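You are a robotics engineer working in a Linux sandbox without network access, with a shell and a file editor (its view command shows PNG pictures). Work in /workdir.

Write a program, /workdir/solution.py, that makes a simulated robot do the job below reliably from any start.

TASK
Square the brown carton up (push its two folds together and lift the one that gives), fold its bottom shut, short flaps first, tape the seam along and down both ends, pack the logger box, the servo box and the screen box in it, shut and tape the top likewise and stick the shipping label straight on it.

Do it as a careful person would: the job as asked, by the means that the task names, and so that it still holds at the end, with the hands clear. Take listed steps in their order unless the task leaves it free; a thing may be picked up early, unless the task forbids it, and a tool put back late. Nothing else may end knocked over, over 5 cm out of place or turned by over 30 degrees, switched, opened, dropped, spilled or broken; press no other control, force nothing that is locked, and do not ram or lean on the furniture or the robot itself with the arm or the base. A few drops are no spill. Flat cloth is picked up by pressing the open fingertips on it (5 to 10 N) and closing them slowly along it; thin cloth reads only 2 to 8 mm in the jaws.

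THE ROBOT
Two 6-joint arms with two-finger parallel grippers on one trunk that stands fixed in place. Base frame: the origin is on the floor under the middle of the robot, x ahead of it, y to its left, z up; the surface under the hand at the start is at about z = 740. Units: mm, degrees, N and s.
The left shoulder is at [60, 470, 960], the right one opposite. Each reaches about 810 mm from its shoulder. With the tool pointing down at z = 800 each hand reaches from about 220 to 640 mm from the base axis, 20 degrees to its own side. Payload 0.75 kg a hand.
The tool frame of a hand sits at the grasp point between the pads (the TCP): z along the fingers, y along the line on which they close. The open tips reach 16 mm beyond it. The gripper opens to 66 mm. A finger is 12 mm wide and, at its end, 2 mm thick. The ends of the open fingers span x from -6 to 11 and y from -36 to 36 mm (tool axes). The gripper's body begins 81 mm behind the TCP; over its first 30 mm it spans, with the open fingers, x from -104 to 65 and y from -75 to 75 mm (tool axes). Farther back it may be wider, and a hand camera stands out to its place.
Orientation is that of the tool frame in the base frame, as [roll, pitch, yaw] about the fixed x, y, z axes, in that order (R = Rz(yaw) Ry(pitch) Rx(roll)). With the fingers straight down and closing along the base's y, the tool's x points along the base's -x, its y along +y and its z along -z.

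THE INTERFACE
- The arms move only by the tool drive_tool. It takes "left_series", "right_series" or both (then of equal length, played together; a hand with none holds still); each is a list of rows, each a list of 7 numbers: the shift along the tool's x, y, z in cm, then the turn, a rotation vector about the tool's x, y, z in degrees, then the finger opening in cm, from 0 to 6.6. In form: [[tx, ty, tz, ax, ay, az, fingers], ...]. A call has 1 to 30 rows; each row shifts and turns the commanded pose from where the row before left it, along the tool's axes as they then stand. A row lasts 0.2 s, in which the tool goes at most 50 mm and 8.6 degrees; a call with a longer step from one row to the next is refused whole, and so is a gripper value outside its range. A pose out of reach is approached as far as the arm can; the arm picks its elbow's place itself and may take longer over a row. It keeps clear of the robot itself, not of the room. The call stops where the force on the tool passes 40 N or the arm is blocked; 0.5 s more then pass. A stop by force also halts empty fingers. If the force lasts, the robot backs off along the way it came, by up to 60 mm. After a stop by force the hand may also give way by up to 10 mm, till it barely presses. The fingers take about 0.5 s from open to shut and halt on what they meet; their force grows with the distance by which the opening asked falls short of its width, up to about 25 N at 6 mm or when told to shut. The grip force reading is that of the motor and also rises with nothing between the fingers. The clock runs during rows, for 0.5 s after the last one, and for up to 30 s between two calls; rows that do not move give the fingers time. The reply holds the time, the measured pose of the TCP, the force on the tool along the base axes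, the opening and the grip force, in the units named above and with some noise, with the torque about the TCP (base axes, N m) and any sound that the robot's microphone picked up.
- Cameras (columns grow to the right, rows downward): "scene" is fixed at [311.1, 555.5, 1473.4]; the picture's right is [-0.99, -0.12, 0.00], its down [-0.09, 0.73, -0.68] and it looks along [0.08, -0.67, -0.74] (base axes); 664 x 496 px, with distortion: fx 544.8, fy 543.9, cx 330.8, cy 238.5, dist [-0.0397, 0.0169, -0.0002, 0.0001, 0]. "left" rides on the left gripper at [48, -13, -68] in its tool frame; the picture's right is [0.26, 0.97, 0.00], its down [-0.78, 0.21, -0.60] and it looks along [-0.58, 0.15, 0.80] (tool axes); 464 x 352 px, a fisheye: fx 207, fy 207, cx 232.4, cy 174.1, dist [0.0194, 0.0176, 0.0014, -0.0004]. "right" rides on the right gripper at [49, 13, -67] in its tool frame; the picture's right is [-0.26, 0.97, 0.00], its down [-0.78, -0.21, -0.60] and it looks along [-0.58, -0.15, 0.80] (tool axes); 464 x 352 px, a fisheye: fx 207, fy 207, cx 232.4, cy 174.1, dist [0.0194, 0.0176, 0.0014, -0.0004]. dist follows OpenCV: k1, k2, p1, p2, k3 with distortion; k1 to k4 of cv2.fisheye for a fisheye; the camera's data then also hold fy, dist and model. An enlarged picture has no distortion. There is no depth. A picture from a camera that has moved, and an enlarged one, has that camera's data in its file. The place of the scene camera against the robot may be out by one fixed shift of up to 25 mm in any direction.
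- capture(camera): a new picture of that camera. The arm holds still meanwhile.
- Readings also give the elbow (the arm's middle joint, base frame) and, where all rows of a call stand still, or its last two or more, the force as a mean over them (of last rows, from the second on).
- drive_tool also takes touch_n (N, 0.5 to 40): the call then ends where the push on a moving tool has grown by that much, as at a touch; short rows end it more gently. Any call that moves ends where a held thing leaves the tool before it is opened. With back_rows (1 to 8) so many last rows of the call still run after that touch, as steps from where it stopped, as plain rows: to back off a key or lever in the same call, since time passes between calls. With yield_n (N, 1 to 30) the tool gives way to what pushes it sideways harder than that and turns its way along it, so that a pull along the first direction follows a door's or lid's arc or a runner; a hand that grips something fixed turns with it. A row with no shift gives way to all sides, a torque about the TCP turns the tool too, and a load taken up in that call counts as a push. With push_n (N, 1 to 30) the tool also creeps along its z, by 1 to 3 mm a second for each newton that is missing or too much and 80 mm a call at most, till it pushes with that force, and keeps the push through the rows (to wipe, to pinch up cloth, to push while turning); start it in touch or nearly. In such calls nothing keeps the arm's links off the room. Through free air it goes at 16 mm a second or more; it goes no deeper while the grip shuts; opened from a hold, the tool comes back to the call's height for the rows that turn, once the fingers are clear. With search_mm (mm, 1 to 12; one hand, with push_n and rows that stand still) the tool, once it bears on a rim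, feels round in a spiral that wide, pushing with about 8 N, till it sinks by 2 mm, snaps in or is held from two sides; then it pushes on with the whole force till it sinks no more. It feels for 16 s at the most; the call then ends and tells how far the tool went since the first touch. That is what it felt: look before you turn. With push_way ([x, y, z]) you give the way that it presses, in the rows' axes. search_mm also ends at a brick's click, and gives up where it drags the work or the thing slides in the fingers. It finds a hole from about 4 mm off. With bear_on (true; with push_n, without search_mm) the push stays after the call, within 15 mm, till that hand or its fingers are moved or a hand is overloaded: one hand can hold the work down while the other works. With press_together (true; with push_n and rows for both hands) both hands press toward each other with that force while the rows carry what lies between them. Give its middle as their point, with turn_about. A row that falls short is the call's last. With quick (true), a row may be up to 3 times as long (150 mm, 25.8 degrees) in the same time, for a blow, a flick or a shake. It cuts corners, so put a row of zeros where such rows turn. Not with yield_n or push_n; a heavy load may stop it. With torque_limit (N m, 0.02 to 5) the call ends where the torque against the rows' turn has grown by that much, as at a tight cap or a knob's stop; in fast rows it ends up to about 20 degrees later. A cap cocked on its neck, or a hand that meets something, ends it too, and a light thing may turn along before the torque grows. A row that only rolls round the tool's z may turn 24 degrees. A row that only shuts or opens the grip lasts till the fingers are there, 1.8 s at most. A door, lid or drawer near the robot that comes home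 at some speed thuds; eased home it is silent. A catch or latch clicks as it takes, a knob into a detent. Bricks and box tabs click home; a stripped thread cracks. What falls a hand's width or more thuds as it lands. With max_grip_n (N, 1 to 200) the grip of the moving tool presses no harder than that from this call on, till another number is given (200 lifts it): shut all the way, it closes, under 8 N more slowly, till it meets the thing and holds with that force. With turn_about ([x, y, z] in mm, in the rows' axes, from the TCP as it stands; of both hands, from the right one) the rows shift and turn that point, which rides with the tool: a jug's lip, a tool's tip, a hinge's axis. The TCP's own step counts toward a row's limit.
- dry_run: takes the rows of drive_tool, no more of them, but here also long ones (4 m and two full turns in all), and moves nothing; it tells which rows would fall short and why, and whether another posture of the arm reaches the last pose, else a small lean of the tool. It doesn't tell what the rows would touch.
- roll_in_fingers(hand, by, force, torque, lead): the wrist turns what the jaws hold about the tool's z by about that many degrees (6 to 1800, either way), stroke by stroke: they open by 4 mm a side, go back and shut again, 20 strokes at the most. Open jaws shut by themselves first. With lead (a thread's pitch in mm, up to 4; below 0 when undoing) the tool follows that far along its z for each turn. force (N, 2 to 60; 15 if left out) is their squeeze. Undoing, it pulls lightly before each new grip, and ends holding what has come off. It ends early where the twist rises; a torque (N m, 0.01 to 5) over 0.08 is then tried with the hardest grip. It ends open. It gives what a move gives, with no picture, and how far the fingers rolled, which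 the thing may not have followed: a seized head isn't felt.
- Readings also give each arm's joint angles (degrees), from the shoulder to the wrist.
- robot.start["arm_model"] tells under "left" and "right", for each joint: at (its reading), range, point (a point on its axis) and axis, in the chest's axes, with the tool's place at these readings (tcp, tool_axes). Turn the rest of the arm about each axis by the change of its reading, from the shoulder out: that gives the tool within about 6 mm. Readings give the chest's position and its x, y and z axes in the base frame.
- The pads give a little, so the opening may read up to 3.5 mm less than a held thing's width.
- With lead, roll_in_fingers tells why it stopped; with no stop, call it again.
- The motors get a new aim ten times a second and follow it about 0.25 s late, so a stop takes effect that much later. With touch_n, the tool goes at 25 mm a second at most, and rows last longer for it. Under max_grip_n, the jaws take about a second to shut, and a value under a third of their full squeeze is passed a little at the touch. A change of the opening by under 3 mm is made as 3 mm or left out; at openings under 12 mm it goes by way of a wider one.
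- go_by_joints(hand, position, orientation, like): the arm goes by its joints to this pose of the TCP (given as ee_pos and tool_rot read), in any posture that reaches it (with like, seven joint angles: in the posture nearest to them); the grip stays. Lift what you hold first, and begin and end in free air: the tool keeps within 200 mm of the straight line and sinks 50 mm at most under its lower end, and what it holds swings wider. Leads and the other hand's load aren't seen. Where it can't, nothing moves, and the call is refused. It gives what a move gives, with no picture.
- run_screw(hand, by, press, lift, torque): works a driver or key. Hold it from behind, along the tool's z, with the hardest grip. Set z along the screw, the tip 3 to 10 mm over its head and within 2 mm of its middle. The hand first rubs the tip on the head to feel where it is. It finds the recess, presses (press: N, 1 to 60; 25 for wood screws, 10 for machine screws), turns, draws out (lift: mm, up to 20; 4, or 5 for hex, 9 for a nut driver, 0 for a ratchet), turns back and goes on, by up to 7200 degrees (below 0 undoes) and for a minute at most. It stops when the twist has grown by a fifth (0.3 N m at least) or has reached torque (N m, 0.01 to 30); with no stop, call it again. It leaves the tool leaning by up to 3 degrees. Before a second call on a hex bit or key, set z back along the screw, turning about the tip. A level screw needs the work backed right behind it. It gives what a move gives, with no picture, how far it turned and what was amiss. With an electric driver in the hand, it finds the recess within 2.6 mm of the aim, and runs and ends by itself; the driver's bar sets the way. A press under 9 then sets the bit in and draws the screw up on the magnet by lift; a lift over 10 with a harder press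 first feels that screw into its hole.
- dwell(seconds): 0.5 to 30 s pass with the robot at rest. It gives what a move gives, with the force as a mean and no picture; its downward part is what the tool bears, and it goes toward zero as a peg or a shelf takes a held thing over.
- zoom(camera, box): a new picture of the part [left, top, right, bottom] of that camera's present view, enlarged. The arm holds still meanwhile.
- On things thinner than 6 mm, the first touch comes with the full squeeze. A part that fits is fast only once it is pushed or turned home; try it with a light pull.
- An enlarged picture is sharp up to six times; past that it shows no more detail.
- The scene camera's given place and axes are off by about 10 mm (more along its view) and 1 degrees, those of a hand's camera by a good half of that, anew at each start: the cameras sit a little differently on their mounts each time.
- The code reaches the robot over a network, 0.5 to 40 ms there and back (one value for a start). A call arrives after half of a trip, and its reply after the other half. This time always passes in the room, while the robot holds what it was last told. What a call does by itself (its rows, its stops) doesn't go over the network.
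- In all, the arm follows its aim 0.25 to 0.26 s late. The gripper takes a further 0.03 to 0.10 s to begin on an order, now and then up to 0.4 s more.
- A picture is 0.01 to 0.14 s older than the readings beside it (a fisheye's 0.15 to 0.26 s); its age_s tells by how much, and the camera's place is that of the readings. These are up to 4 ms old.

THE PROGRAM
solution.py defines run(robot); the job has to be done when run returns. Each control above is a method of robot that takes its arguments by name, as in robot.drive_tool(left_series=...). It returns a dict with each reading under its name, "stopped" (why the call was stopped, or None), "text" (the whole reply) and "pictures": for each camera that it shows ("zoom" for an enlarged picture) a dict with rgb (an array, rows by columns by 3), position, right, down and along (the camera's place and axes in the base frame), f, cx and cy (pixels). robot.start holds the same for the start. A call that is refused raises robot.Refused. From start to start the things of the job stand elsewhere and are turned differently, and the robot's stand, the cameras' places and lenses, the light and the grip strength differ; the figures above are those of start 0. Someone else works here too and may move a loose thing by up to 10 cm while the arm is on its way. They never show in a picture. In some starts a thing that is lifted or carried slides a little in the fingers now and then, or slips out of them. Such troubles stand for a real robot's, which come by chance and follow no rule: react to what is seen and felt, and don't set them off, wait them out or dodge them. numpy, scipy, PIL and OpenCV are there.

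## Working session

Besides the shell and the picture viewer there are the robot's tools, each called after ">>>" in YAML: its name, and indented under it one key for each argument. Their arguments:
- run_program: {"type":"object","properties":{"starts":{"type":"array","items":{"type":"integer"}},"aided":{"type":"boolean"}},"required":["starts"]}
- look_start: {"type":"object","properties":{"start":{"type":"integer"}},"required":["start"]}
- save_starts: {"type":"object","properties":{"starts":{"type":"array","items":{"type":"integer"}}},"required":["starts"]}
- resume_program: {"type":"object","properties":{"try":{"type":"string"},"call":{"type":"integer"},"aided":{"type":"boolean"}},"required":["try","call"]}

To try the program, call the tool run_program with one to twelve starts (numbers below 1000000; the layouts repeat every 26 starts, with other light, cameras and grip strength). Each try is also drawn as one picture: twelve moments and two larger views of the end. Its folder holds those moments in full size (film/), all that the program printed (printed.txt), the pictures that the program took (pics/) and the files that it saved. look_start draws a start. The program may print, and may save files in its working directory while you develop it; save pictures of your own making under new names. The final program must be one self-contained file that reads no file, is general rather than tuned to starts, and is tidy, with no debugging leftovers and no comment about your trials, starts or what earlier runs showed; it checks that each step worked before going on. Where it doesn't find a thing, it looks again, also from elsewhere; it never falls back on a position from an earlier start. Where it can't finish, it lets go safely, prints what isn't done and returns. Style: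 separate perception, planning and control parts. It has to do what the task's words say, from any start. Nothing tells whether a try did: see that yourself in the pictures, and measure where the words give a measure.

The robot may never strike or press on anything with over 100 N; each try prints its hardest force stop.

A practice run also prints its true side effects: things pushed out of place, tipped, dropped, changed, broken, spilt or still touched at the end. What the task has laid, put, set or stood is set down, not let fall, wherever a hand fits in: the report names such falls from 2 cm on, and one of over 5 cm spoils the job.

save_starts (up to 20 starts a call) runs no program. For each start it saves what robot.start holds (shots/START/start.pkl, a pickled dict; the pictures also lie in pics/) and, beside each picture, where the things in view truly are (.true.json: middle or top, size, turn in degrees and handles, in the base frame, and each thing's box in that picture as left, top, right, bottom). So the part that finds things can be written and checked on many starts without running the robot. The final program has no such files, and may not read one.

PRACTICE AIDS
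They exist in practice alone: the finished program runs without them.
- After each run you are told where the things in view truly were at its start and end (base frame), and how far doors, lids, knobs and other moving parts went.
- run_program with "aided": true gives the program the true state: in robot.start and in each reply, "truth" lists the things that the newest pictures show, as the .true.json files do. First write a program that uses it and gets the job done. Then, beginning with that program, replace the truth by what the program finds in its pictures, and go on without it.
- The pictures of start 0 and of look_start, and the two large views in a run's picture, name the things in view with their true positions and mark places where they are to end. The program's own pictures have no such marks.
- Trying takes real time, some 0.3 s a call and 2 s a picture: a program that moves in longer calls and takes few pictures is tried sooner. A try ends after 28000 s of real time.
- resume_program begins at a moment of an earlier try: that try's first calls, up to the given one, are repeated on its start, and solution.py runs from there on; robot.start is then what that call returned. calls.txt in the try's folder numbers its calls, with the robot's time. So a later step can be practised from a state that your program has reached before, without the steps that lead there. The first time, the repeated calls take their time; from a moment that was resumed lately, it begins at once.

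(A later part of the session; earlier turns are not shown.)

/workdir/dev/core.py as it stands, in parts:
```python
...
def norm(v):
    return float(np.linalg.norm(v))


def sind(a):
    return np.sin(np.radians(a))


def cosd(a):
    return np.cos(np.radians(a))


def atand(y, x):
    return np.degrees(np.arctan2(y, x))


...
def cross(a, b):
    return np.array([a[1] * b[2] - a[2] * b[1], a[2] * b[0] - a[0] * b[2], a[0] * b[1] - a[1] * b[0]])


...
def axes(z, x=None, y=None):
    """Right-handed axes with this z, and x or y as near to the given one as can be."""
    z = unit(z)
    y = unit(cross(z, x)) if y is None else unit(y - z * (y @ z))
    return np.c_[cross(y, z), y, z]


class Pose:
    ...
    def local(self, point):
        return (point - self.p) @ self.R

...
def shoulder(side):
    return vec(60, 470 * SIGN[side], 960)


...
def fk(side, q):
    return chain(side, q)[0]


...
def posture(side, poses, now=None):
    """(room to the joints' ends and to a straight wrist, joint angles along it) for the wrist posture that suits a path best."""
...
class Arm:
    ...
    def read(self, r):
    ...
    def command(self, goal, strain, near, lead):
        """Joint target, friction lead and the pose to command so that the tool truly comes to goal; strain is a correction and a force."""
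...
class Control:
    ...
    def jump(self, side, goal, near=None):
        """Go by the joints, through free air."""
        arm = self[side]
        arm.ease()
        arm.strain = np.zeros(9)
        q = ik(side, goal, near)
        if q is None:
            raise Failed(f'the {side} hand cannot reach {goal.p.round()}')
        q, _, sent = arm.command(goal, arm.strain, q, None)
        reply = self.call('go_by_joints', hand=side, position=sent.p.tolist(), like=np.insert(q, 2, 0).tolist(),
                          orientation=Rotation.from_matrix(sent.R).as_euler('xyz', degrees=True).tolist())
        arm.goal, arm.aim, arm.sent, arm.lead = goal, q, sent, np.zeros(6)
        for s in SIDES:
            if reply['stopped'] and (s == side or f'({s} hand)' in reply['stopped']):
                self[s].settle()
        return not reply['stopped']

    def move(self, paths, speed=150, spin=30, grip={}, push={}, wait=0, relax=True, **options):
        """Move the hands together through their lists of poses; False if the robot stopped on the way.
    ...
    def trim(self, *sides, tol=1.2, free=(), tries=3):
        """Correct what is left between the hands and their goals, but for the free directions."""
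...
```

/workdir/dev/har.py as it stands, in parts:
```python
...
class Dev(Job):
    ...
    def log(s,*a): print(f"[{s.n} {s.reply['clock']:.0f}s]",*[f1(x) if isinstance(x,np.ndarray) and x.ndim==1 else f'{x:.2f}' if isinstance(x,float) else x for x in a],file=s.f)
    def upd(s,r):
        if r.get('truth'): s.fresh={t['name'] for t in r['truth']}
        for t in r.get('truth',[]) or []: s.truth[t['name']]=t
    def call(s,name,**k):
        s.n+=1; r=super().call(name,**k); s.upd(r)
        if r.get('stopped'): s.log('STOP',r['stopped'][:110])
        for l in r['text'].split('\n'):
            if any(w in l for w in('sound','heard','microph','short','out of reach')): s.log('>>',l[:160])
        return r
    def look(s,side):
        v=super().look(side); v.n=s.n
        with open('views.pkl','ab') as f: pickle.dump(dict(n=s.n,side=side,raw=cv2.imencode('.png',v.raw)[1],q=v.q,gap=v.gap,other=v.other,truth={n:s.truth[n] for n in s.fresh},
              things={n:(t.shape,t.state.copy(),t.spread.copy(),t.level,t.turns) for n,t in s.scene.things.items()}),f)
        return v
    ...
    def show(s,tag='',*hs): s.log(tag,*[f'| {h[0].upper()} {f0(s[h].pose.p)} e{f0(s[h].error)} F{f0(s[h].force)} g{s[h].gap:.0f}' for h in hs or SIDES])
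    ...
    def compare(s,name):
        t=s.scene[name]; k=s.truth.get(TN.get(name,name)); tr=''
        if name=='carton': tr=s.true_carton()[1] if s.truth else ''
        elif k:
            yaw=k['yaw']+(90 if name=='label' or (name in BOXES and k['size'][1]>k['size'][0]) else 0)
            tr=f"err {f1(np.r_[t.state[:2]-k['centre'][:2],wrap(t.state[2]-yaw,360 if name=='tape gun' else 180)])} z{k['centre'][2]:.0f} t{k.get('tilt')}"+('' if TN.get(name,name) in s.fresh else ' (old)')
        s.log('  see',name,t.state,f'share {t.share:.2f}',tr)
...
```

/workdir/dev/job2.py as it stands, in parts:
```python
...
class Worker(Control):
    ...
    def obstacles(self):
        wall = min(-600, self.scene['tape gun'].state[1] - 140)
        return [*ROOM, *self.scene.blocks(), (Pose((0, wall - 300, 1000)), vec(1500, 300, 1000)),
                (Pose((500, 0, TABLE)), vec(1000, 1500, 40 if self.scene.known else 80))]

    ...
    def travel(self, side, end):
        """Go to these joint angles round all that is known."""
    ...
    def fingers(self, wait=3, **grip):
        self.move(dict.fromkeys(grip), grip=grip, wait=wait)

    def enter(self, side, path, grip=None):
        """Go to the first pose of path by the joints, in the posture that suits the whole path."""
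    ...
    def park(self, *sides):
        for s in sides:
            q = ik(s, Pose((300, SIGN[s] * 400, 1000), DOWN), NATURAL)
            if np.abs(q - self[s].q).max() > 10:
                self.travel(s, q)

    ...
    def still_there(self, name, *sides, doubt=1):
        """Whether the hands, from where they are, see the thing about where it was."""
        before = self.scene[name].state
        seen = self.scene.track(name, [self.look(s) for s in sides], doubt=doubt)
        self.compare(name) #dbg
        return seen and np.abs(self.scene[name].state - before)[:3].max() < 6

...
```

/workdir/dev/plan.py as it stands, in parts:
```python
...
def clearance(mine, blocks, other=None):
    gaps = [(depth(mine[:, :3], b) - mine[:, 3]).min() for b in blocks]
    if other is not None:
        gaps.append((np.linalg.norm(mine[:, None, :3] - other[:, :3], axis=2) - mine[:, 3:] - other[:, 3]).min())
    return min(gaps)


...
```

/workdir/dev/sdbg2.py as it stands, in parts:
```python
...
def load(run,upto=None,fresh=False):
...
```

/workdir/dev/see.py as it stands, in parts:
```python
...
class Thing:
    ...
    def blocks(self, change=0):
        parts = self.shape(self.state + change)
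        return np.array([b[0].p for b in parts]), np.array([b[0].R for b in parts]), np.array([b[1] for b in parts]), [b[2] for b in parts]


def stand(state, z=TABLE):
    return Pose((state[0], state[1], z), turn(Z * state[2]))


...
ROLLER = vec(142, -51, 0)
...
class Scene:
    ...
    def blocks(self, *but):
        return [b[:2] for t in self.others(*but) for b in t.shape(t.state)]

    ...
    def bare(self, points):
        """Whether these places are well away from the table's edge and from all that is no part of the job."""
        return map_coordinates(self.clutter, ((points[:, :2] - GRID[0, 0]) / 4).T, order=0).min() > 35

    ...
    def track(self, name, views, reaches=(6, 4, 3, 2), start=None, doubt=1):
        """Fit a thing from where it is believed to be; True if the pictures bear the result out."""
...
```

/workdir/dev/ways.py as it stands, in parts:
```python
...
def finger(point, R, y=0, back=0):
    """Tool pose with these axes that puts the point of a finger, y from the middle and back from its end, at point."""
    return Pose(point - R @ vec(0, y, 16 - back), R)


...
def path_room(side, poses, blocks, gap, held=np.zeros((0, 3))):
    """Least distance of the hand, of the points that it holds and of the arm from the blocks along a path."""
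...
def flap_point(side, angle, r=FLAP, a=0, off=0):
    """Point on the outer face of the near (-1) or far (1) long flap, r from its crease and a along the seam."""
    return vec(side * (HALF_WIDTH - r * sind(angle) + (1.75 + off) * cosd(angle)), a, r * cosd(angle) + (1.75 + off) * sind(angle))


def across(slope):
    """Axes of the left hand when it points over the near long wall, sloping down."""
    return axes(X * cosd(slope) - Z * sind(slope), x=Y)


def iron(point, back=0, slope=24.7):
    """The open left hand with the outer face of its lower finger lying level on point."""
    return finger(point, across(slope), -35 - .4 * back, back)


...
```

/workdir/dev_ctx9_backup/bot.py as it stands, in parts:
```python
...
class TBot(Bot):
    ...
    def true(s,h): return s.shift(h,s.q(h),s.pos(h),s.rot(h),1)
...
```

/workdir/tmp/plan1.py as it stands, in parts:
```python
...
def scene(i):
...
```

View /workdir/tmp/m.png

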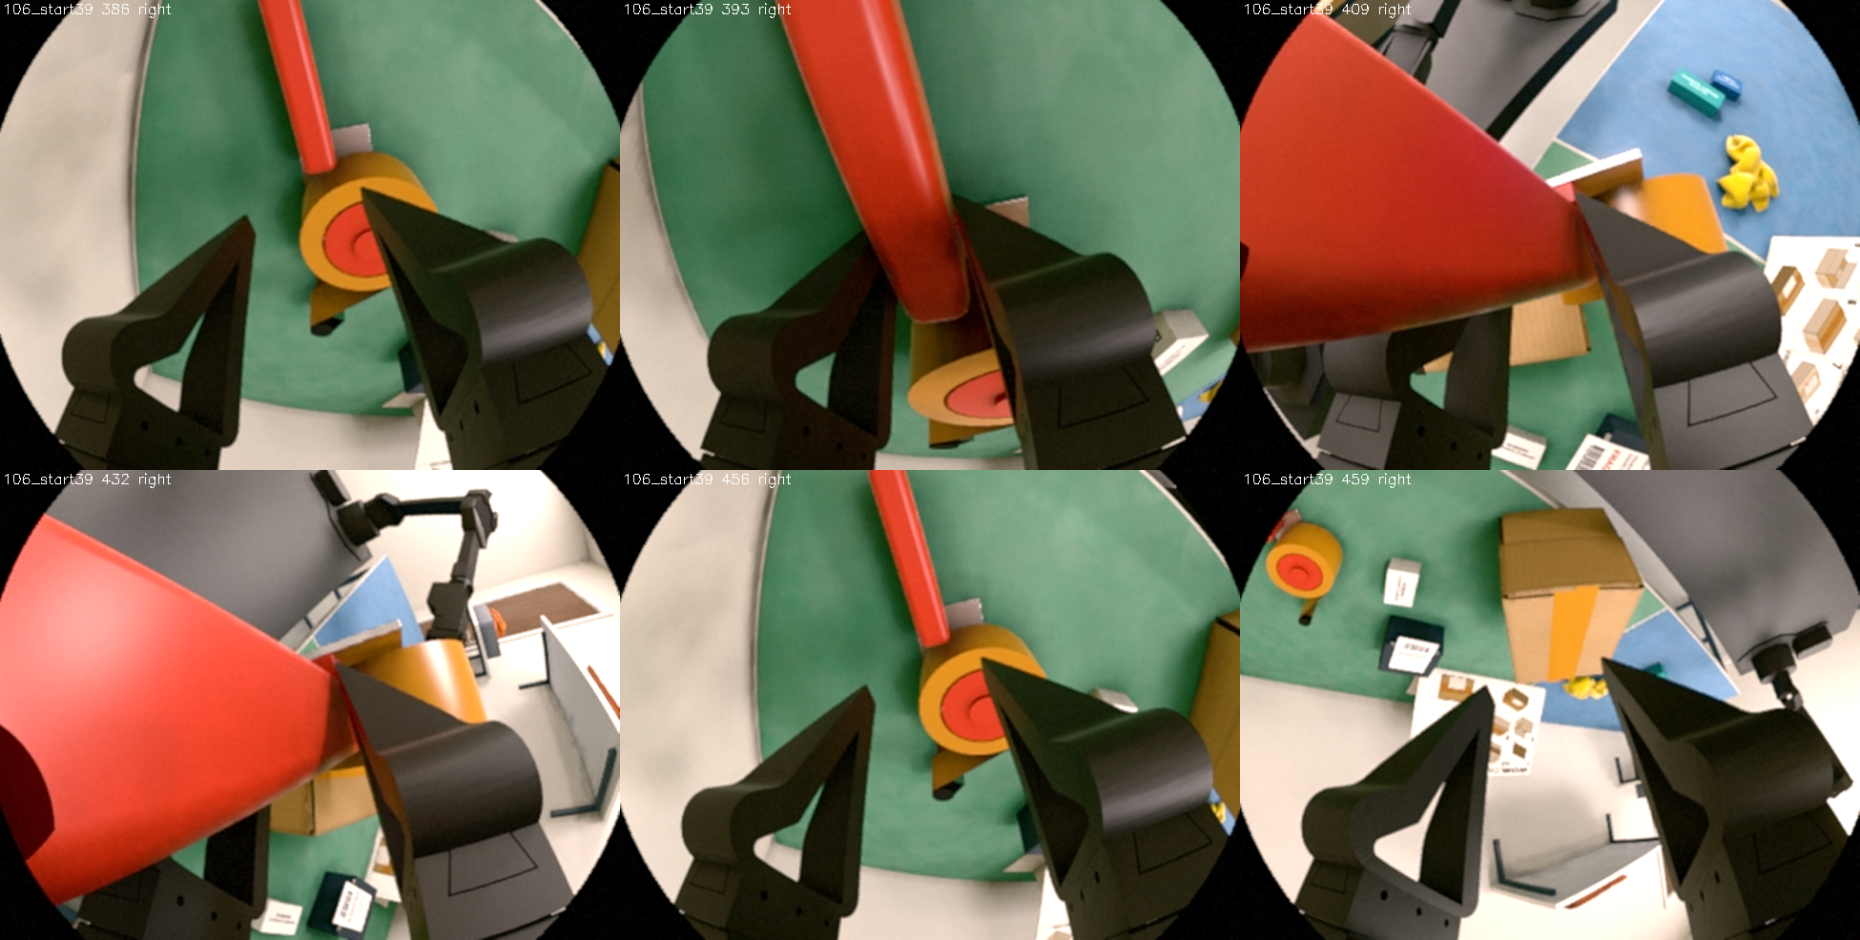

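```bash
cd /workdir; cat tmp/b4.py; python - <<'E'
import json,glob
for i in range(26):
    f=glob.glob(f'shots/{i}/pics/*scene.true.json')[0]
    d=json.load(open(f)); L=d if isinstance(d,list) else d.get('things',d)
    for t in L:
        if 'gun' in t['name']: print(i,t['centre'][:2],t['yaw'],end=' | ')
E
for s in 26 27 30 39; do grep -h -m1 -i "grasp_force\|pinched" runs/106_start$s/log.txt; done; python - <<'E'
import pickle
for i in range(26):
    s=pickle.load(open(f'/workdir/shots/{i}/start.pkl','rb'))
    if i==0: print([k for k in s.keys()])
E
```

```text
import sys; sys.path.insert(0,'/workdir/dev')
from ways import *
np.set_printoptions(precision=0,suppress=True,linewidth=200)
PL=np.array([(x,y,z) for x,y in((-1,-6.3),(-45.5,4.5),(-110,11),(-176,17),(-295,24)) for z in(-30,25)])+ROLLER
def ev(x,y,yaw,z,np_=41):
    top=stand((x,y,yaw),z); st=[(136,-44,79,0),(125,-44,78,3),(125,-2,71,11),(95,13,78,4),(-132,8,76,0),(-133,-7,37,0),(-125,-10,38,-4),(-125,-45,41,-11),(-125,-45,53,-11),(-145,-44,48,0)]
    P=[top@rolling(*s) for s in st]; r,q=posture('right',P)
    if q is None or r<0: return None
    body=min(norm(p.at(20,43,-127)-vec(58,-488,914)) for p in P)
    plate=min(min(depth((p@held_gun(s[3])).at(PL),ROOM[1]).min() for p,s in zip(P[5:],st[5:])),path_room('right',P[5:],ROOM,22))
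    upright=axes(-Z,x=-Y)
    pin=lambda angle,off=0: finger(flap_point(-1,angle,55,-40,off),across(40),-2)
    hook=lambda angle,off=0: finger(flap_point(1,angle,59,70,off),upright,18*upright[0,1])
    hold=lambda x,a,lift=0: iron(vec(x,a,2+lift))
    L=[top@p for p in(pin(45,20)+Z*100,pin(45),pin(90),hold(38,-40),hold(-70,-40,30),hold(-70,70,30),hold(25,70))]
    l,ql=posture('left',L)
    h=posture('right',[top@p for p in(hook(0,10)+Z*100,hook(0),hook(45),hook(90))])[0]
    c=posture('right',plan_carry(desk(z),top,10)[0])[0]
    w=max(norm(p.at(0,0,-HAND)-shoulder('right')) for p in P); wl=max(norm(p.at(0,0,-HAND)-shoulder('left')) for p in L)
    qs=[q]
    for p in filled(P): qs.append(ik('right',p,qs[-1],None))
    qs=np.array(qs)
    return np.array([r,body,plate,l,h,c,w,wl,np.abs(qs[:,4]).min(),np.abs(np.diff(qs,axis=0)).max()])
if __name__=='__main__':
  print(ev(333,-160,-52,906),ev(335,-152,-50,906),ev(335,-103,-47,833))
  for z in (833,):
    print(z,'gunroom body plate left hook carry wR wL')
    for yaw in (-40,-46,-68,-72,-76,-80,-84,-88):
      best=[]
      for x in range(320,420,15):
        for y in range(-180,20,15):
          e=ev(x,y,yaw,z)
          if e is not None: best.append((min(e[0],(e[1]-194)*.7,e[2]*1.5,e[3],e[4],e[5],605-e[6]),x,y,e))
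      for b in sorted(best,key=lambda b:-b[0])[:2]: print(yaw,round(b[0]),*b[1:])
0 [458.0, -501.0] 3.0 | 1 [548.0, -480.0] 13.0 | 2 [432.0, -519.0] -2.0 | 3 [449.0, -546.0] 10.0 | 4 [497.0, -474.0] -11.0 | 5 [451.0, -471.0] -3.0 | 6 [385.0, -601.0] 3.0 | 7 [498.0, -458.0] 16.0 | 9 [449.0, -446.0] 10.0 | 10 [454.0, -506.0] 3.0 | 11 [442.0, -580.0] 2.0 | 12 [493.0, -520.0] 9.0 | 13 [460.0, -550.0] 35.0 | 15 [449.0, -446.0] 10.0 | 17 [449.0, -446.0] 10.0 | 19 [449.0, -546.0] 10.0 | 21 [468.0, -452.0] -15.0 | 23 [547.0, -490.0] 7.0 | 24 [418.0, -528.0] 20.0 | 25 [427.0, -425.0] 12.0 | [279 396s] pinched 2.40 33.30
[277 399s] pinched 2.30 33.20
[305 434s] pinched 2.50 33.40
[331 476s] pinched 2.50 20.50
['stopped', 'text', 'clock', 'left_ee_pos', 'left_tool_rot', 'left_contact_force', 'left_moment', 'left_finger_gap', 'left_grasp_force', 'left_joint angles', 'left_elbow', 'right_ee_pos', 'right_tool_rot', 'right_contact_force', 'right_moment', 'right_finger_gap', 'right_grasp_force', 'right_joint angles', 'right_elbow', 'chest position', 'chest axes', 'pictures', 'arm_model']
```

```bash
cd /workdir; cat > tmp/b5.py <<'E'
import sys; sys.path.insert(0,'/workdir/dev')
from ways import *
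np.set_printoptions(precision=0,suppress=True,linewidth=200)
def G(pv,s,x=-42): return Pose((x,-17,-4),axes(X*sind(pv)-Z*cosd(pv),y=s*Y))
def rl(g,a,z,pitch):
    x, y = Y * cosd(pitch) - Z * sind(pitch), Y * sind(pitch) + Z * cosd(pitch)
    R = np.c_[x, y, cross(x, y)]
    return Pose(vec(0, a, z) - R @ ROLLER, R) @ g
def ev(g,x,y,yaw,z):
    top=stand((x,y,yaw),z); st=[(136,-46,79),(122,-46,82),(122,0,80),(95,13,78),(-132,8,76),(-133,-7,36),(-122,-45,37),(-122,-45,48),(-145,-44,48)]
    P=[top@rl(g,*s) for s in st]
    if any(ik('right',p,None,None) is None for p in P): return None
    r,q=posture('right',P)
    if r<0: return None
    plate=path_room('right',P[5:],ROOM,22)
    upright=axes(-Z,x=-Y)
    pin=lambda angle,off=0: finger(flap_point(-1,angle,55,-40,off),across(40),-2)
    hook=lambda angle,off=0: finger(flap_point(1,angle,59,70,off),upright,18*upright[0,1])
    hold=lambda x,a,lift=0: iron(vec(x,a,2+lift))
    L=[top@p for p in(pin(45,20)+Z*100,pin(45),pin(90),hold(38,-40),hold(-70,-40,30),hold(-70,70,30),hold(25,70))]
    l,ql=posture('left',L)
    h=posture('right',[top@p for p in(hook(0,10)+Z*100,hook(0),hook(45),hook(90))])[0]
    w=max(norm(p.at(0,0,-HAND)-shoulder('right')) for p in P)
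    return np.array([r,plate,l,h,w,np.abs(np.array(q)[:,4]).min()]),q
if __name__=='__main__':
  for pv,s in((39,1),(50,-1),(58,-1)):
    g=G(pv,s)
    for z in (906,833):
      best=[]
      for yaw in range(-70,-9,10):
        b=[]
        for x in range(290,440,20):
          for y in range(-220,0,20):
            e=ev(g,x,y,yaw,z)
            if e is not None: e,q=e; b.append((min(e[0],e[1]*1.5,e[2],e[3],605-e[4]),x,y,yaw,e,q[0],q[-1]))
        best+=sorted(b,key=lambda b:-b[0])[:1]
      for b in sorted(best,key=lambda b:-b[0])[:3]: print(pv,s,z,round(b[0]),*b[1:],flush=True)
E
time python tmp/b5.py
```

```text
39 1 906 -360 350 -80 -70 [   3.  127.    3. -360.  581.    7.] [33. 37. 51. 50. 74. 91.] [ 76. -37. 151.  49.   7.  79.]
39 1 906 -360 330 -60 -60 [   6.  127. -248. -360.  602.   14.] [37. 46. 36. 50. 83. 93.] [ 62. -40. 152.  72.  28.  46.]
39 1 906 -360 310 -220 -30 [   3.  134. -360.   25.  567.  104.] [ 32.  33.  59.  50. 104.  62.] [-27. -14. 135.  31. 114. -19.]
39 1 833 5 410 -100 -70 [  5.  54.  14.   8. 592.  28.] [28. 51. 40. 51. 77. 86.] [ 51. -22. 159. 118.  31.  -6.]
39 1 833 -245 330 -40 -60 [  10.   54. -245.   17.  587.   25.] [39. 49. 44. 51. 75. 85.] [ 65. -22. 159. 123.  28.  -9.]
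39 1 833 -360 350 -220 -30 [  11.   89. -360.   36.  570.   97.] [ 30.  43.  54.  48. 102.  56.] [-23.   2. 134.  31.  99. -25.]
50 -1 906 3 310 -100 -70 [ 18. 136.   3.  21. 556.  25.] [ 36.  26.  65.  38.  70. -85.] [103. -40. 148. -53.  33.  13.]
50 -1 833 4 310 -20 -70 [  9.  63.   4.  25. 571.  13.] [ 43.  40.  55.  37.  63. -81.] [  98.  -12.  145. -102.   22.   65.]
50 -1 833 -15 290 -140 -20 [  2.  82. -15.  34. 576.  88.] [  45.   42.   52. -140.  -95.   62.] [  -9.   -9.  142. -141.  -90.  -21.]
50 -1 833 -245 330 -40 -60 [   2.   63. -245.   17.  596.    4.] [ 42.  49.  39.  38.  76. -87.] [ 77. -26. 156. -30.  -6. -27.]
58 -1 906 3 310 -100 -70 [ 27. 140.   3.  21. 569.  38.] [ 39.  27.  60.  28.  73. -78.] [108. -35. 143. -52.  44.  15.]
58 -1 906 -3 290 -80 -60 [  3. 140.  -3.  17. 586.  30.] [ 44.  33.  51.  29.  79. -81.] [103. -44. 147. -40.  36.  -6.]
58 -1 833 10 350 -60 -70 [ 17.  67.  10.  26. 585.  18.] [ 40.  42.  48.  28.  71. -78.] [ 93. -19. 148. -80.  23.  40.]
58 -1 833 -245 330 -40 -60 [   1.   67. -245.   17.  604.    5.] [ 44.  50.  33.  29.  79. -80.] [ 86. -25. 153. -77.  10.  25.]
58 -1 833 -360 350 -220 -30 [   6.   83. -360.   36.  558.   87.] [  34.   34.   62. -147.  -90.   59.] [ -29.  -12.  142. -145.  -90.  -24.]
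real	0m12.707s
user	0m12.704s
sys	0m0.070s
```

```bash
cd /workdir; for d in runs/09[5-9]* runs/10[0-6]*; do echo -n "$d: "; grep -h -m1 "pinched" $d/log.txt 2>/dev/null || echo; done | grep pinched; grep -h "gun p\|roll \|TAPE\|tape \." runs/105_start8/log.txt | cut -c1-130; tmp/L 27 'taping' 62 140 | grep -v "true \|see "
```

```text
runs/096_start0: [246 353s] pinched 2.50 24.80
runs/096_start8: [394 539s] pinched 2.50 22.50
runs/106_start26: [279 396s] pinched 2.40 33.30
runs/106_start27: [277 399s] pinched 2.30 33.20
runs/106_start30: [305 434s] pinched 2.50 33.40
runs/106_start39: [331 476s] pinched 2.50 20.50
[475 642s]    gun p[-35 17 30] pv39 ip-0.6 roller[-8 133 -42] ph79 gap22 c[331.4 -157.2 861.1] fw[284 -99 861] u-142.4/0.00 vz-1.0
[476 643s] roll [125.0 -50.0 78.0 0.0 0.0 0.0] e [-1.5 2.7 4.3] [1.0 -0.2 0.4] F [4.2 21.9 -1.8] gap 21.80
[477 646s] roll [95.0 13.3 78.0 4.0 90.0 10.0] e [-0.0 3.5 -1.8] [0.9 -0.3 1.2] F [-2.2 -12.6 -3.2] gap 23.70
[480 647s]    gun p[-33 23 31] pv42 ip6.7 roller[-15 107 15] ph74 gap24 c[331.2 -157.2 861.0] fw[284 -99 861] u-142.5/-0.00 vz-1.0
[481 648s] roll [45.0 13.3 78.0 4.0 90.0 10.0] e [4.5 -2.0 -0.8] [-0.2 -0.6 -0.4] F [2.9 14.2 4.5] gap 21.80
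[484 656s] roll [-70.0 13.3 78.0 4.0 90.0 10.0] e [0.9 -2.6 -0.1] [-0.6 0.0 -0.4] F [2.1 10.9 1.2] gap 21.80
[492 664s]    gun p[-38 17 30] pv39 ip0.4 roller[-5 -86 14] ph82 gap22 c[333.1 -159.1 861.2] fw[286 -101 861] u-142.6/-0.00 vz-1.0
[493 666s] roll [-132.0 8.0 76.0 0.0 90.0 8.0] e [-0.5 -6.5 -2.7] [-1.4 0.1 -0.3] F [1.2 8.8 -0.8] gap 21.80
[494 669s] roll [-133.0 -7.0 37.0 0.0 180.0 0.0] e [-1.4 -4.8 -4.9] [-1.2 0.8 -0.5] F [2.6 3.1 -0.4] gap 21.80
[497 672s] roll [-125.0 -7.0 37.0 0.0 180.0 0.0] e [-0.6 -2.0 -1.8] [-0.5 -0.1 0.3] F [-3.9 -7.2 -8.1] gap 21.80
[500 673s]    gun p[-39 16 32] pv39 ip0.3 roller[-6 -127 -10] ph37 gap22 c[333.0 -159.0 861.2] fw[286 -100 861] u-142.6/0.00 vz-1.
[501 675s] roll [-125.0 -68.0 40.0 -12.0 180.0 7.0] e [0.8 0.3 -1.0] [-0.3 0.4 -0.2] F [1.7 -5.1 1.1] gap 24.80
[504 676s]    gun p[-42 6 32] pv37 ip-11.6 roller[9 -123 -69] ph40 gap25 c[338.8 -159.1 861.2] fw[289 -103 861] u-139.2/0.00 vz-1.
[505 677s] roll [-125.0 -68.0 46.0 -11.0 180.0 5.0] e [2.1 2.6 3.0] [0.9 -0.5 -0.1] F [-2.1 -8.2 -7.2] gap 24.80
[506 678s] roll [-125.0 -68.0 50.0 -11.0 180.0 5.0] e [-5.8 0.6 3.0] [0.6 -0.0 1.0] F [-1.0 -16.8 -0.6] gap 25.20
[509 679s]    gun p[-43 4 29] pv35 ip-12.3 roller[11 -128 -68] ph51 gap25 c[338.9 -159.0 861.3] fw[289 -103 861] u-139.3/0.00 vz-1
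[520 697s]    gun p[-41 15 31] pv40 ip-6.2 roller[536 73 -126] ph50 gap23 c[338.0 -158.1 861.2] fw[288 -102 861] u-139.3/-0.00 vz-
[289] ===== taping the bottom
[304] pinned | L [283 -154 920] e[0 -1 1 -1 -1 -1] F[-3 7 13] g0 | R [434 -160 1013] e[0 0 2 0 -0 -0] F[-5 -4 -3] g36
[316] both | L [283 -154 920] e[0 -1 1 -1 -1 -0] F[-2 5 15] g0 | R [384 -102 924] e[-4 4 1 0 -1 -1] F[1 -2 8] g36
[322] left only | L [329 -207 947] e[0 0 1 0 -0 -0] F[0 -2 15] g64 | R [447 -175 1054] e[1 -1 1 -0 -0 -0] F[8 6 5] g36
[339] gap 21.80
[345]    gun p[-41 21 24] pv35 ip-0.1 roller[480 28 -102] ph40 gap22 u-138.9/-0.00 th87.4 bot 90 90 90 90
[352]    gun p[-38 15 29] pv38 ip0 roller[2 134 -47] ph79 gap22 u-138.9/-0.00 th87.4 bot 90 90 90 90
[353] roll [125 -50 78 0 0 0] e [0.9 -0.3 0.7] [-0.1 0 0] F [4.5 24.9 -1.3] gap 21.80
[354] >> heard: rip, rip
[354] roll [95 13.3 78 4 90 13] e [4.8 9.7 -8.6] [1.7 -0.6 1.5] F [-3.9 -11.2 -5.2] gap 24.10
[357]    gun p[-38 22 29] pv39 ip8.2 roller[0 118 5] ph72 gap24 u-139/-0.00 th87.4 bot 90 90 90 90
[358] roll [45 13.3 78 4 90 13] e [0.7 -2.3 0.3] [0.1 -0.2 -0.1] F [2.6 12.3 7.9] gap 21.80
[360] STOP stopped in row 3 (left hand): the force on the tool passed its limit at 40 N (the readings are from after the 
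[360] >> heard: snap
[361] roll [-70 13.3 78 4 90 13] e [-11.8 27 10.1] [5.6 0.9 2] F [-5.2 29.2 7.1] gap 24.90
[362] STOP stopped in row 3 (left hand): the force on the tool passed its limit at 40 N (the readings are from after the 
[363] STOP stopped in row 19 (left hand): the arm was blocked (hand on something outside); the commanded pose is now the 
[366]    gun p[-41 19 30] pv40 ip4.2 roller[-23 -20 28] ph67 gap23 u-153.4/-0.07 th87.4 bot 90 90 89 90
[367] roll [-132 8 76 0 90 8] e [-31.4 67.4 31.5] [14 3 5.2] F [-8.7 28.3 10] gap 23.20
[368] roll [-133 -7 37 0 180 0] e [-21 58.7 14.3] [11.8 1.6 4.4] F [-0.2 3.8 -0.3] gap 21.80
[372] roll [-125 -7 37 0 180 0] e [0.9 -1.4 -1.9] [-0.1 -0.2 -0.2] F [-4.9 -6.8 -6.2] gap 21.50
[375]    gun p[-54 16 14] pv22 ip-1.1 roller[61 -133 -9] ph38 gap22 u-169.3/-0.00 th87.6 bot 90 90 90 90
[376] roll [-125 -48 41 -11 180 7] e [-0.4 13.3 10.5] [2.4 -0.5 0.1] F [1.3 -1.7 1] gap 21.50
[379]    gun p[-53 16 13] pv22 ip-0.8 roller[60 -88 -5] ph27 gap22 u-169.3/-0.00 th87.6 bot 90 90 90 90
[380] roll [-125 -48 51 -11 180 5] e [0 1.9 9.7] [0.9 -0.3 -0.2] F [-2.7 -6 -5.8] gap 21.50
[381] roll [-125 -48 55 -11 180 5] e [-1.4 0.6 6.5] [0.4 -0.1 -0] F [-2.6 -6.2 -7.1] gap 21.50
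[382] roll [-125 -48 59 -11 180 5] e [1.3 -0.8 3.9] [0.1 0.1 -0.5] F [-1 -9.6 -5.4] gap 21.50
[385]    gun p[-53 16 14] pv22 ip-0.8 roller[62 -94 -21] ph47 gap22 u-168.3/0.00 th87.6 bot 90 90 90 90
[396]    gun p[-53 20 25] pv35 ip-3.5 roller[492 119 -114] ph40 gap22 u-169.8/0.00 th87.8 bot 90 - 89 90
[432] tape .....................................................................
[432] TAPE 0 0 0
[454] pinned | L [261 -182 921] e[1 -1 1 -1 -0 0] F[3 -3 13] g0 | R [387 -265 1011] e[-0 -1 0 0 -0 0] F[4 3 2] g36
[466] both | L [262 -182 920] e[1 -1 1 -1 -0 0] F[1 -1 11] g0 | R [376 -194 924] e[1 0 1 0 -0 -0] F[4 2 18] g36
[473] left only | L [273 -252 947] e[-1 -1 1 -0 -0 0] F[-3 6 15] g64 | R [392 -283 1054] e[1 -0 0 -0 -0 -0] F[-1 -1 -2] g36
[491] gap 21.80
[497]    gun p[-41 21 -1] pv4 ip-0.1 roller[303 403 -7] ph6 gap22 u-169.6/-0.00 th87.8 bot 90 90 90 90
[505]    gun p[-41 14 5] pv7 ip-0.2 roller[93 126 -14] ph79 gap22 u-169.7/-0.00 th87.8 bot 90 90 90 90
[506] roll [125 -50 78 0 0 0] e [-0.6 -0.6 0.1] [-0.1 -0.1 -0] F [-1.7 15.2 -3.6] gap 21.80
[507] roll [95 13.3 78 4 90 13] e [8.4 -3.3 -12.9] [-1.3 -1.5 0] F [0.8 -11.1 -8.1] gap 21.80
[510]    gun p[-44 14 9] pv13 ip-0.3 roller[85 69 25] ph85 gap22 u-169.4/-0.00 th87.8 bot 90 90 90 90
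[511] roll [45 13.3 78 4 90 13] e [2.9 -1 -11.3] [-0.4 -0.6 0.2] F [-1.5 12.5 -2.2] gap 21.80
[512] FAILED taping the bottom: the left hand cannot reach [ 257. -166.  976.]
```

```bash
cd /workdir; cat > dev/ex1.py <<'E'
from har import *
def G(pv,s,x=-42,z=-4): return Pose((x,-17,z),axes(X*sind(pv)-Z*cosd(pv),y=s*Y))
def rl(g,a,z,pitch):
    x, y = Y * cosd(pitch) - Z * sind(pitch), Y * sind(pitch) + Z * cosd(pitch)
    R = np.c_[x, y, cross(x, y)]
    return Pose(vec(0, a, z) - R @ ROLLER, R) @ g
def spot(d,gs):
    best=[]
    for x,y,yaw in product(range(400,660,30),range(-500,100,30),range(-120,1,15)):
        T=stand((x,y,yaw))
        if not d.scene.bare(T.at(np.array([(0,0,0),(25,0,0),(-25,0,0),(0,40,0)]))) or clearance(np.array([[x,y,750,50]]),d.scene.blocks('tape gun'))<10: continue
        r=min(posture('right',[T@rl(g,0,z,25) for z in (60,-50)])[0] for g in gs)
        if r>10:
            gun=rl(Pose(),0,11,25); pts=np.c_[(T@gun).at(np.array([(38,7,0),(-100,-17,0),(100,-30,0)])),(65,30,35)]
            c=min(clearance(pts,d.scene.blocks('tape gun')),*(path_room('right',[T@rl(g,0,z,25) for z in (60,-50)],d.obstacles()[:3]+d.scene.blocks('tape gun'),22) for g in gs))
            best.append((min(r,c),x,y,yaw))
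    return max(best)
def inhand(d):
    d.look('right'); d.call('capture',camera='scene')
    t=d.truth['red tape gun']; P=d['right'].pose; p=P.local(vec(*t['centre'])); h=P.local(vec(*t['handles'][0]))-p
    d.log('   gun',p,'pv',atand(-h[2],abs(h[0])),'ip',atand(-h[1]*np.sign(h[0]),np.hypot(h[0],h[2]))-10.5,'tilt',t['tilt'],'red tape gun' in d.fresh)
def test(d,tilt,pv,s,T,back=True):
    arm,gun=d['right'],d.scene['tape gun']
    g=G(tilt,s); grasp=stand(gun.state,TABLE+29)@g
    d.enter('right',[grasp+Z*110,grasp],44)
    d.still_there('tape gun','right',doubt=.3); grasp=stand(gun.state,TABLE+29)@g
    d.move({'right':grasp+Z*45}); d.trim('right'); d.move({'right':grasp},speed=50); d.trim('right')
    d.fingers(4,right=0); d.show('grasped','right')
    g=G(pv,s); arm.load=(.33,g.local(vec(25,-5,0)))
    d.move({'right':grasp+Z*200},speed=50); inhand(d)
    up=arm.q+arm.offset
    d.held['right']=[(*g.local(vec(38,7,0)),65),(*g.local(ROLLER),30),(*g.local(vec(-130,-17,0)),25)]
    d.enter('right',[T@rl(g,0,z,25) for z in (90,-50)])
    d.trim('right'); inhand(d)
    for z in range(35,-55,-10):
        d.move({'right':T@rl(g,0,z,25)},speed=50,relax=False); d.show(z,'right'); d.log('      gap',arm.gap)
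    inhand(d)
    d.move({'right':T@rl(g,0,60,25)},speed=80); d.show('up','right'); inhand(d)
    if back:
        d.travel('right',up); d.held['right']=()
        d.move({'right':grasp+Z*40}); d.trim('right'); d.move({'right':grasp},speed=30); arm.load=(0,Z)
        d.fingers(right=44); d.move({'right':grasp+Z*130}); d.scene.track('tape gun',[d.look('right')],(14,10,6,4,3,2)); d.compare('tape gun')
def main(robot):
    d=Dev(robot)
    try:
        d.park('left')
        b=spot(d,[G(39,1),G(55,-1)]); d.log(b); T=stand(b[1:])
        test(d,36,39,1,T); test(d,44,55,-1,T,False)
    except Exception: d.log(traceback.format_exc())
E
cat > solution.py <<'E'
import sys; sys.path.insert(0,'/workdir/dev')
from ex1 import *
def run(robot): main(robot)
E
python - <<'E'
import sys; sys.path.insert(0,'/workdir/dev')
from ex1 import *
d=Dev.__new__(Dev); d.__dict__.update(pickle.load(open('runs/106_start39/state_6.pkl','rb')))
t=time.time(); print(spot(d,[G(39,1),G(55,-1)]),time.time()-t)
gun=d.scene['tape gun']
for g in(G(36,1),G(44,-1)):
    grasp=stand(gun.state,TABLE+29)@g
    r,q=posture('right',[grasp+Z*110,grasp,grasp+Z*200]); print(r,q[0],q[-1],path_room('right',[grasp],ROOM,44))
E
```

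```text
(np.float64(5.452417282798706), 640, -410, -60) 8.323594808578491
41.74999509214768 [ -33.9   11.9  121.1   50.3   46.2 -106.7] [-33.9   2.  113.9  40.8  58.3 -91.3] 6.765660819368577
52.443527592025106 [-37.4  13.6 123.3  62.   49.3  60.4] [-37.4   2.5 117.1  51.5  58.8  78.1] 10.711929712745587
```

>>> resume_program:
  try: "106_start39"
  call: 341
  aided: true

```text
start 39: the program ran to its end; ended at 525 s after 18 calls; force stops 1, the hardest at 40 N; side effects: parcel gun is still touched; picture: runs/107_start39/film.png
truly, at the start (base frame, mm): brown carton middle [400.0, -186.0, 742.0], turned -104.0 degrees; logger box middle [416.0, 98.0, 760.0], turned 150.0 degrees; brown carton inside top [361.0, -176.0, 818.0], turned -104.0 degrees; servo box middle [609.0, 55.0, 757.0], turned -127.0 degrees; screen box middle [640.0, -103.0, 755.0], turned -38.0 degrees; shipping label middle [611.0, -282.0, 815.0], turned -85.0 degrees; brown carton back wall middle [362.0, -331.0, 751.0], turned to 178.0 degrees (shut 90.0, open 0.0); brown carton back top flap middle [444.0, -352.0, 751.0], turned to 0.0 degrees (shut 90.0, open 0.0); brown carton left bottom flap middle [331.0, -132.0, 748.0], turned to 0.0 degrees (shut 90.0, open 0.0); brown carton back bottom flap middle [281.0, -310.0, 751.0], turned to 0.0 degrees (shut 90.0, open 0.0); brown carton left wall middle [409.0, -152.0, 748.0], turned to 2.0 degrees (shut 90.0, open 0.0); brown carton front bottom flap middle [319.0, -165.0, 742.0], turned to 0.0 degrees (shut 90.0, open 0.0); brown carton front top flap middle [481.0, -207.0, 742.0], turned to 0.0 degrees (shut 90.0, open 0.0); brown carton left top flap middle [486.0, -172.0, 748.0], turned to 0.0 degrees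 (shut 90.0, open 0.0); label feeder middle [637.0, -280.0, 777.0], turned -85.0 degrees; red tape gun middle [460.0, -550.0, 769.0], turned 35.0 degrees
truly, at the end (base frame, mm): brown carton middle [283.0, -96.0, 861.0], turned -139.0 degrees; logger box middle [457.0, 428.0, 760.0], turned -96.0 degrees; brown carton inside top [333.0, -154.0, 901.0], turned -139.0 degrees; servo box middle [517.0, 517.0, 757.0], turned -84.0 degrees; shipping label middle [611.0, -282.0, 815.0], turned -85.0 degrees; red tape gun middle [460.0, -230.0, 1317.0], turned 52.0 degrees; brown carton back bottom flap middle [388.0, -207.0, 945.0], turned to 0.4 degrees (shut 90.0, open 0.0); brown carton front bottom flap middle [302.0, -118.0, 932.0], turned to 48.9 degrees (shut 90.0, open 0.0); yellow cloth middle [626.0, 293.0, 762.0], its own corners [[720.0, 302.0, 741.0], [681.0, 240.0, 741.0], [572.0, 251.0, 741.0], [592.0, 388.0, 749.0]], 22% lying open; brown carton left bottom flap middle [392.0, -104.0, 907.0], turned to 84.8 degrees (shut 90.0, open 0.0); brown carton right bottom flap middle [279.0, -199.0, 904.0], turned to 88.6 degrees (shut 90.0, open 0.0); brown carton back wall middle [389.0, -207.0, 861.0], turned to 87.7 degrees (shut 90.0, open 0.0)
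truly, parts that move: brown carton back wall turns from 90 (shut) to 0 (open) degrees: 178 at the start, 45 to 178 on the way, 87.7 at the end; brown carton back top flap turns from 90 (shut) to 0 (open) degrees: 0 at the start, 0 to 4 on the way, 1.1 at the end; brown carton left bottom flap turns from 90 (shut) to 0 (open) degrees: 0 at the start, 0 to 94.5 on the way, 84.8 at the end; brown carton back bottom flap turns from 90 (shut) to 0 (open) degrees: 0 at the start, -1.6 to 0.4 on the way, 0.4 at the end; brown carton left wall turns from 90 (shut) to 0 (open) degrees: 2 at the start, 2 to 135 on the way, 92.3 at the end; brown carton front bottom flap turns from 90 (shut) to 0 (open) degrees: 0 at the start, 0 to 88.4 on the way, 48.9 at the end; brown carton front top flap turns from 90 (shut) to 0 (open) degrees: 0 at the start, -1.2 to 3.8 on the way, 1.8 at the end; brown carton left top flap turns from 90 (shut) to 0 (open) degrees: 0 at the start, 0 to 0 on the way, 0 at the end
```

```bash
cd /workdir; cut -c1-220 runs/107_start39/log.txt; cat runs/107_start39/printed.txt | tail -5
```

```text
[341 491s] resumed /workdir/runs/106_start39/key_6.pkl 0.04
[342 493s] (np.float64(5.452417282798706), 640, -410, -60)
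[342 493s] enter right 44 [-33.9 11.9 121.1 -129.7 -46.2 73.3]
[347 507s]   see tape gun [460.9 -547.5 36.0] share 0.76 err [0.9 2.5 1.0] z769 t0
[353 516s] grasped | R [437 -586 765] e[0 0 0 0 -0 0] F[-2 0 -0] g22
[357 522s]    gun [-31.8 18.0 21.7] pv 39.54 ip 0.02 tilt 3 True
[357 522s] enter right 29 [-25.7 36.5 88.8 66.2 96.1 -19.4]
[359 525s] Traceback (most recent call last):
  File "/workdir/dev/core.py", line 271, in call
    reply = getattr(self.robot, name)(**args)
    return self._answer()
           ~~~~~~~~~~~~^^
Refused: it found no way there; nothing moved

During handling of the above exception, another exception occurred:

Traceback (most recent call last):
  File "/workdir/dev/ex1.py", line 48, in main
    test(d,36,39,1,T); test(d,44,55,-1,T,False)
    ~~~~^^^^^^^^^^^^^
  File "/workdir/dev/ex1.py", line 33, in test
    d.enter('right',[T@rl(g,0,z,25) for z in (90,-50)])
    ~~~~~~~^^^^^^^^^^^^^^^^^^^^^^^^^^^^^^^^^^^^^^^^^^^^
  File "/workdir/dev/job2.py", line 45, in enter
    self.travel(side, joints[0])
    ~~~~~~~~~~~^^^^^^^^^^^^^^^^^
  File "/workdir/dev/job2.py", line 30, in travel
    if all(self.jump(side, fk(side, q), q) for a, b in zip(vias, vias[1:]) for q in hops(side, a, b)):
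       ~~~^^^^^^^^^^^^^^^^^^^^^^^^^^^^^^^^^^^^^^^^^^^^^^^^^^^^^^^^^^^^^^^^^^^^^^^^^^^^^^^^^^^^^^^^^^^
  File "/workdir/dev/job2.py", line 30, in <genexpr>
    if all(self.jump(side, fk(side, q), q) for a, b in zip(vias, vias[1:]) for q in hops(side, a, b)):
           ~~~~~~~~~^^^^^^^^^^^^^^^^^^^^^^
  File "/workdir/dev/core.py", line 289, in jump
    reply = self.call('go_by_joints', hand=side, position=sent.p.tolist(), like=np.insert(q, 2, 0).tolist(),
  File "/workdir/dev/har.py", line 33, in call
    s.n+=1; r=super().call(name,**k); s.upd(r)
              ~~~~~~~~~~~~^^^^^^^^^^
  File "/workdir/dev/core.py", line 273, in call
    raise Failed(f'the robot refuses a move: {refusal}')
core.Failed: the robot refuses a move: it found no way there; nothing moved
```

```bash
cd /workdir; grep -h STOP runs/106_start*/log.txt | cut -c1-140; grep -n -B3 -A3 STOP runs/106_start39/log.txt | cut -c1-170 | head -20; tail -3 runs/107_start39/calls.txt | cut -c1-400; for s in 29 33 35; do tail -2 runs/106_start$s/calls.txt | cut -c1-330; grep -h "stage\|in hand" runs/106_start$s/log.txt | tail -1; done
```

```text
[240 325s] STOP stopped in row 1 (right hand): the held thing left the tool; the commanded pose is now the measured one
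[237 327s] STOP stopped in row 1 (left hand): the held thing left the tool; the commanded pose is now the measured one
[243 336s] STOP stopped in row 8 (right hand): the held thing left the tool; the commanded pose is now the measured one
[360 504s] STOP stopped in row 3 (left hand): the force on the tool passed its limit at 40 N (the readings are from after the 
[362 508s] STOP stopped in row 3 (left hand): the force on the tool passed its limit at 40 N (the readings are from after the 
[363 512s] STOP stopped in row 19 (left hand): the arm was blocked (hand on something outside); the commanded pose is now the 
[107 139s] STOP stopped in row 4 (left hand): the force on the tool passed its limit at 40 N (the readings are from after the 
24-[103 128s] beside | L [430 -62 753] e[0 -0 0 0 0 0] F[2 -1 -2] g0 | R [332 -453 760] e[-2 -1 -0 0 0 -0] F[-1 -0 -3] g0
25-[105 131s] clamped | L [435 -64 753] e[7 4 0 0 -0 1] F[2 9 0] g0 | R [336 -450 760] e[1 -4 0 -0 -0 -0] F[1 -13 -0] g0
26-[106 137s] carried | L [317 205 757] e[-4 3 -4 1 0 -1] F[1 8 -3] g0 | R [324 -192 768] e[0 -5 -0 0 -0 -0] F[1 -9 0] g0
27:[107 139s] STOP stopped in row 4 (left hand): the force on the tool passed its limit at 40 N (the readings are from after the 
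28-[115 149s]   see carton [332.3 75.0 -90.1 2.6] share 0.99 c[331.9 -1.0 746.3] fw[332 74 744] u-90.0/-0.00 vz0.00 th2.0 bot 0 -0 0 0 top 0 - 0 0
29-[115 149s] stage servo box left [520.0 520.0 757.0] room 13.69 tilt 40.00 4
30-[116 151s] enter left 30 [37.0 47.9 70.5 -0.5 21.6 0.7]
356 522.4 s capture
357 522.4 s capture
358 525.3 s go_by_joints
77 94.6 s drive_tool
78 95.4 s go_by_joints
[66 74s] stage logger box left [460.0 430.0 760.0] room 21.65 tilt 40.00 4
166 213.3 s drive_tool
167 214.2 s go_by_joints
[156 200s] stage servo box left [520.0 550.0 757.0] room 18.73 tilt 50.00 4
103 129.8 s drive_tool
104 130.6 s go_by_joints
[92 114s] stage logger box left [460.0 430.0 760.0] room 25.39 tilt 40.00 4
```

```bash
cd /workdir; python - <<'E'
import re
p='dev/core.py'; s=open(p).read()
old=s[s.index("        q, _, sent = arm.command(goal, arm.strain, q, None)"):s.index("        arm.goal, arm.aim, arm.sent, arm.lead = goal, q, sent, np.zeros(6)")]
new='''        way = np.linspace(arm.q + arm.offset, q, int(np.abs(q - arm.q).max() / 6) + 2)[1:]
        q, _, sent = arm.command(goal, arm.strain, q, None)
        try:
            reply = self.call('go_by_joints', hand=side, position=sent.p.tolist(), like=np.insert(q, 2, 0).tolist(),
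                              orientation=Rotation.from_matrix(sent.R).as_euler('xyz', degrees=True).tolist())
        except Failed:
            return self.move({side: [fk(side, q) for q in way]})
'''
s=s.replace(old,new).replace('"""Go by the joints, through free air."""','"""Go by the joints through free air; along the same curve by rows, if the robot will not."""')
open(p,'w').write(s)
p='dev/har.py'; s=open(p).read()
s=s.replace("        s.n+=1; r=super().call(name,**k); s.upd(r)\n","        try: r=super().call(name,**k)\n        except Failed as e: s.log('REFUSED',name,str(e)[24:150]); raise\n        s.n+=1; s.upd(r)\n")
open(p,'w').write(s)
E
sed -n 276,300p dev/core.py
```

```text
            for arm in self.arms.values():
                arm.read(reply)
        return reply

    def jump(self, side, goal, near=None):
        """Go by the joints through free air; along the same curve by rows, if the robot will not."""
        arm = self[side]
        arm.ease()
        arm.strain = np.zeros(9)
        q = ik(side, goal, near)
        if q is None:
            raise Failed(f'the {side} hand cannot reach {goal.p.round()}')
        way = np.linspace(arm.q + arm.offset, q, int(np.abs(q - arm.q).max() / 6) + 2)[1:]
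        q, _, sent = arm.command(goal, arm.strain, q, None)
        try:
            reply = self.call('go_by_joints', hand=side, position=sent.p.tolist(), like=np.insert(q, 2, 0).tolist(),
                              orientation=Rotation.from_matrix(sent.R).as_euler('xyz', degrees=True).tolist())
        except Failed:
            return self.move({side: [fk(side, q) for q in way]})
        arm.goal, arm.aim, arm.sent, arm.lead = goal, q, sent, np.zeros(6)
        for s in SIDES:
            if reply['stopped'] and (s == side or f'({s} hand)' in reply['stopped']):
                self[s].settle()
        return not reply['stopped']
```

>>> resume_program:
  try: "106_start39"
  call: 341
  aided: true

```text
start 39: the program ran to its end; ended at 551 s after 43 calls; force stops 0; side effects: parcel gun is still touched; picture: runs/108_start39/film.png
truly, at the start (base frame, mm): brown carton middle [400.0, -186.0, 742.0], turned -104.0 degrees; logger box middle [416.0, 98.0, 760.0], turned 150.0 degrees; brown carton inside top [361.0, -176.0, 818.0], turned -104.0 degrees; servo box middle [609.0, 55.0, 757.0], turned -127.0 degrees; screen box middle [640.0, -103.0, 755.0], turned -38.0 degrees; shipping label middle [611.0, -282.0, 815.0], turned -85.0 degrees; brown carton back wall middle [362.0, -331.0, 751.0], turned to 178.0 degrees (shut 90.0, open 0.0); brown carton back top flap middle [444.0, -352.0, 751.0], turned to 0.0 degrees (shut 90.0, open 0.0); brown carton left bottom flap middle [331.0, -132.0, 748.0], turned to 0.0 degrees (shut 90.0, open 0.0); brown carton back bottom flap middle [281.0, -310.0, 751.0], turned to 0.0 degrees (shut 90.0, open 0.0); brown carton left wall middle [409.0, -152.0, 748.0], turned to 2.0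 degrees (shut 90.0, open 0.0); brown carton front bottom flap middle [319.0, -165.0, 742.0], turned to 0.0 degrees (shut 90.0, open 0.0); brown carton front top flap middle [481.0, -207.0, 742.0], turned to 0.0 degrees (shut 90.0, open 0.0); brown carton left top flap middle [486.0, -172.0, 748.0], turned to 0.0 degrees (shut 90.0, open 0.0); label feeder middle [637.0, -280.0, 777.0], turned -85.0 degrees; red tape gun middle [460.0, -550.0, 769.0], turned 35.0 degrees
truly, at the end (base frame, mm): brown carton middle [283.0, -96.0, 861.0], turned -139.0 degrees; shipping label middle [611.0, -282.0, 815.0], turned -85.0 degrees; red tape gun middle [557.0, -478.0, 1156.0], turned -17.0 degrees; brown carton back bottom flap middle [388.0, -207.0, 945.0], turned to 0.4 degrees (shut 90.0, open 0.0); brown carton back wall middle [389.0, -207.0, 861.0], turned to 87.7 degrees (shut 90.0, open 0.0); yellow cloth middle [626.0, 293.0, 762.0], its own corners [[720.0, 302.0, 741.0], [681.0, 240.0, 741.0], [572.0, 251.0, 741.0], [592.0, 388.0, 749.0]], 22% lying open; brown carton right bottom flap middle [279.0, -199.0, 904.0], turned to 88.6 degrees (shut 90.0, open 0.0); label feeder middle [637.0, -280.0, 777.0], turned -85.0 degrees
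truly, parts that move: brown carton back wall turns from 90 (shut) to 0 (open) degrees: 178 at the start, 87.7 to 178 on the way, 87.7 at the end; brown carton back top flap turns from 90 (shut) to 0 (open) degrees: 0 at the start, 0 to 1.1 on the way, 1.1 at the end; brown carton left bottom flap turns from 90 (shut) to 0 (open) degrees: 0 at the start, 0 to 84.8 on the way, 84.8 at the end; brown carton back bottom flap turns from 90 (shut) to 0 (open) degrees: 0 at the start, 0 to 0.4 on the way, 0.4 at the end; brown carton left wall turns from 90 (shut) to 0 (open) degrees: 2 at the start, 2 to 92.3 on the way, 92.3 at the end; brown carton front bottom flap turns from 90 (shut) to 0 (open) degrees: 0 at the start, 0 to 48.9 on the way, 48.9 at the end; brown carton front top flap turns from 90 (shut) to 0 (open) degrees: 0 at the start, 0 to 1.8 on the way, 1.8 at the end; brown carton left top flap turns from 90 (shut) to 0 (open) degrees: 0 at the start, 0 to 0 on the way, 0 at the end
```

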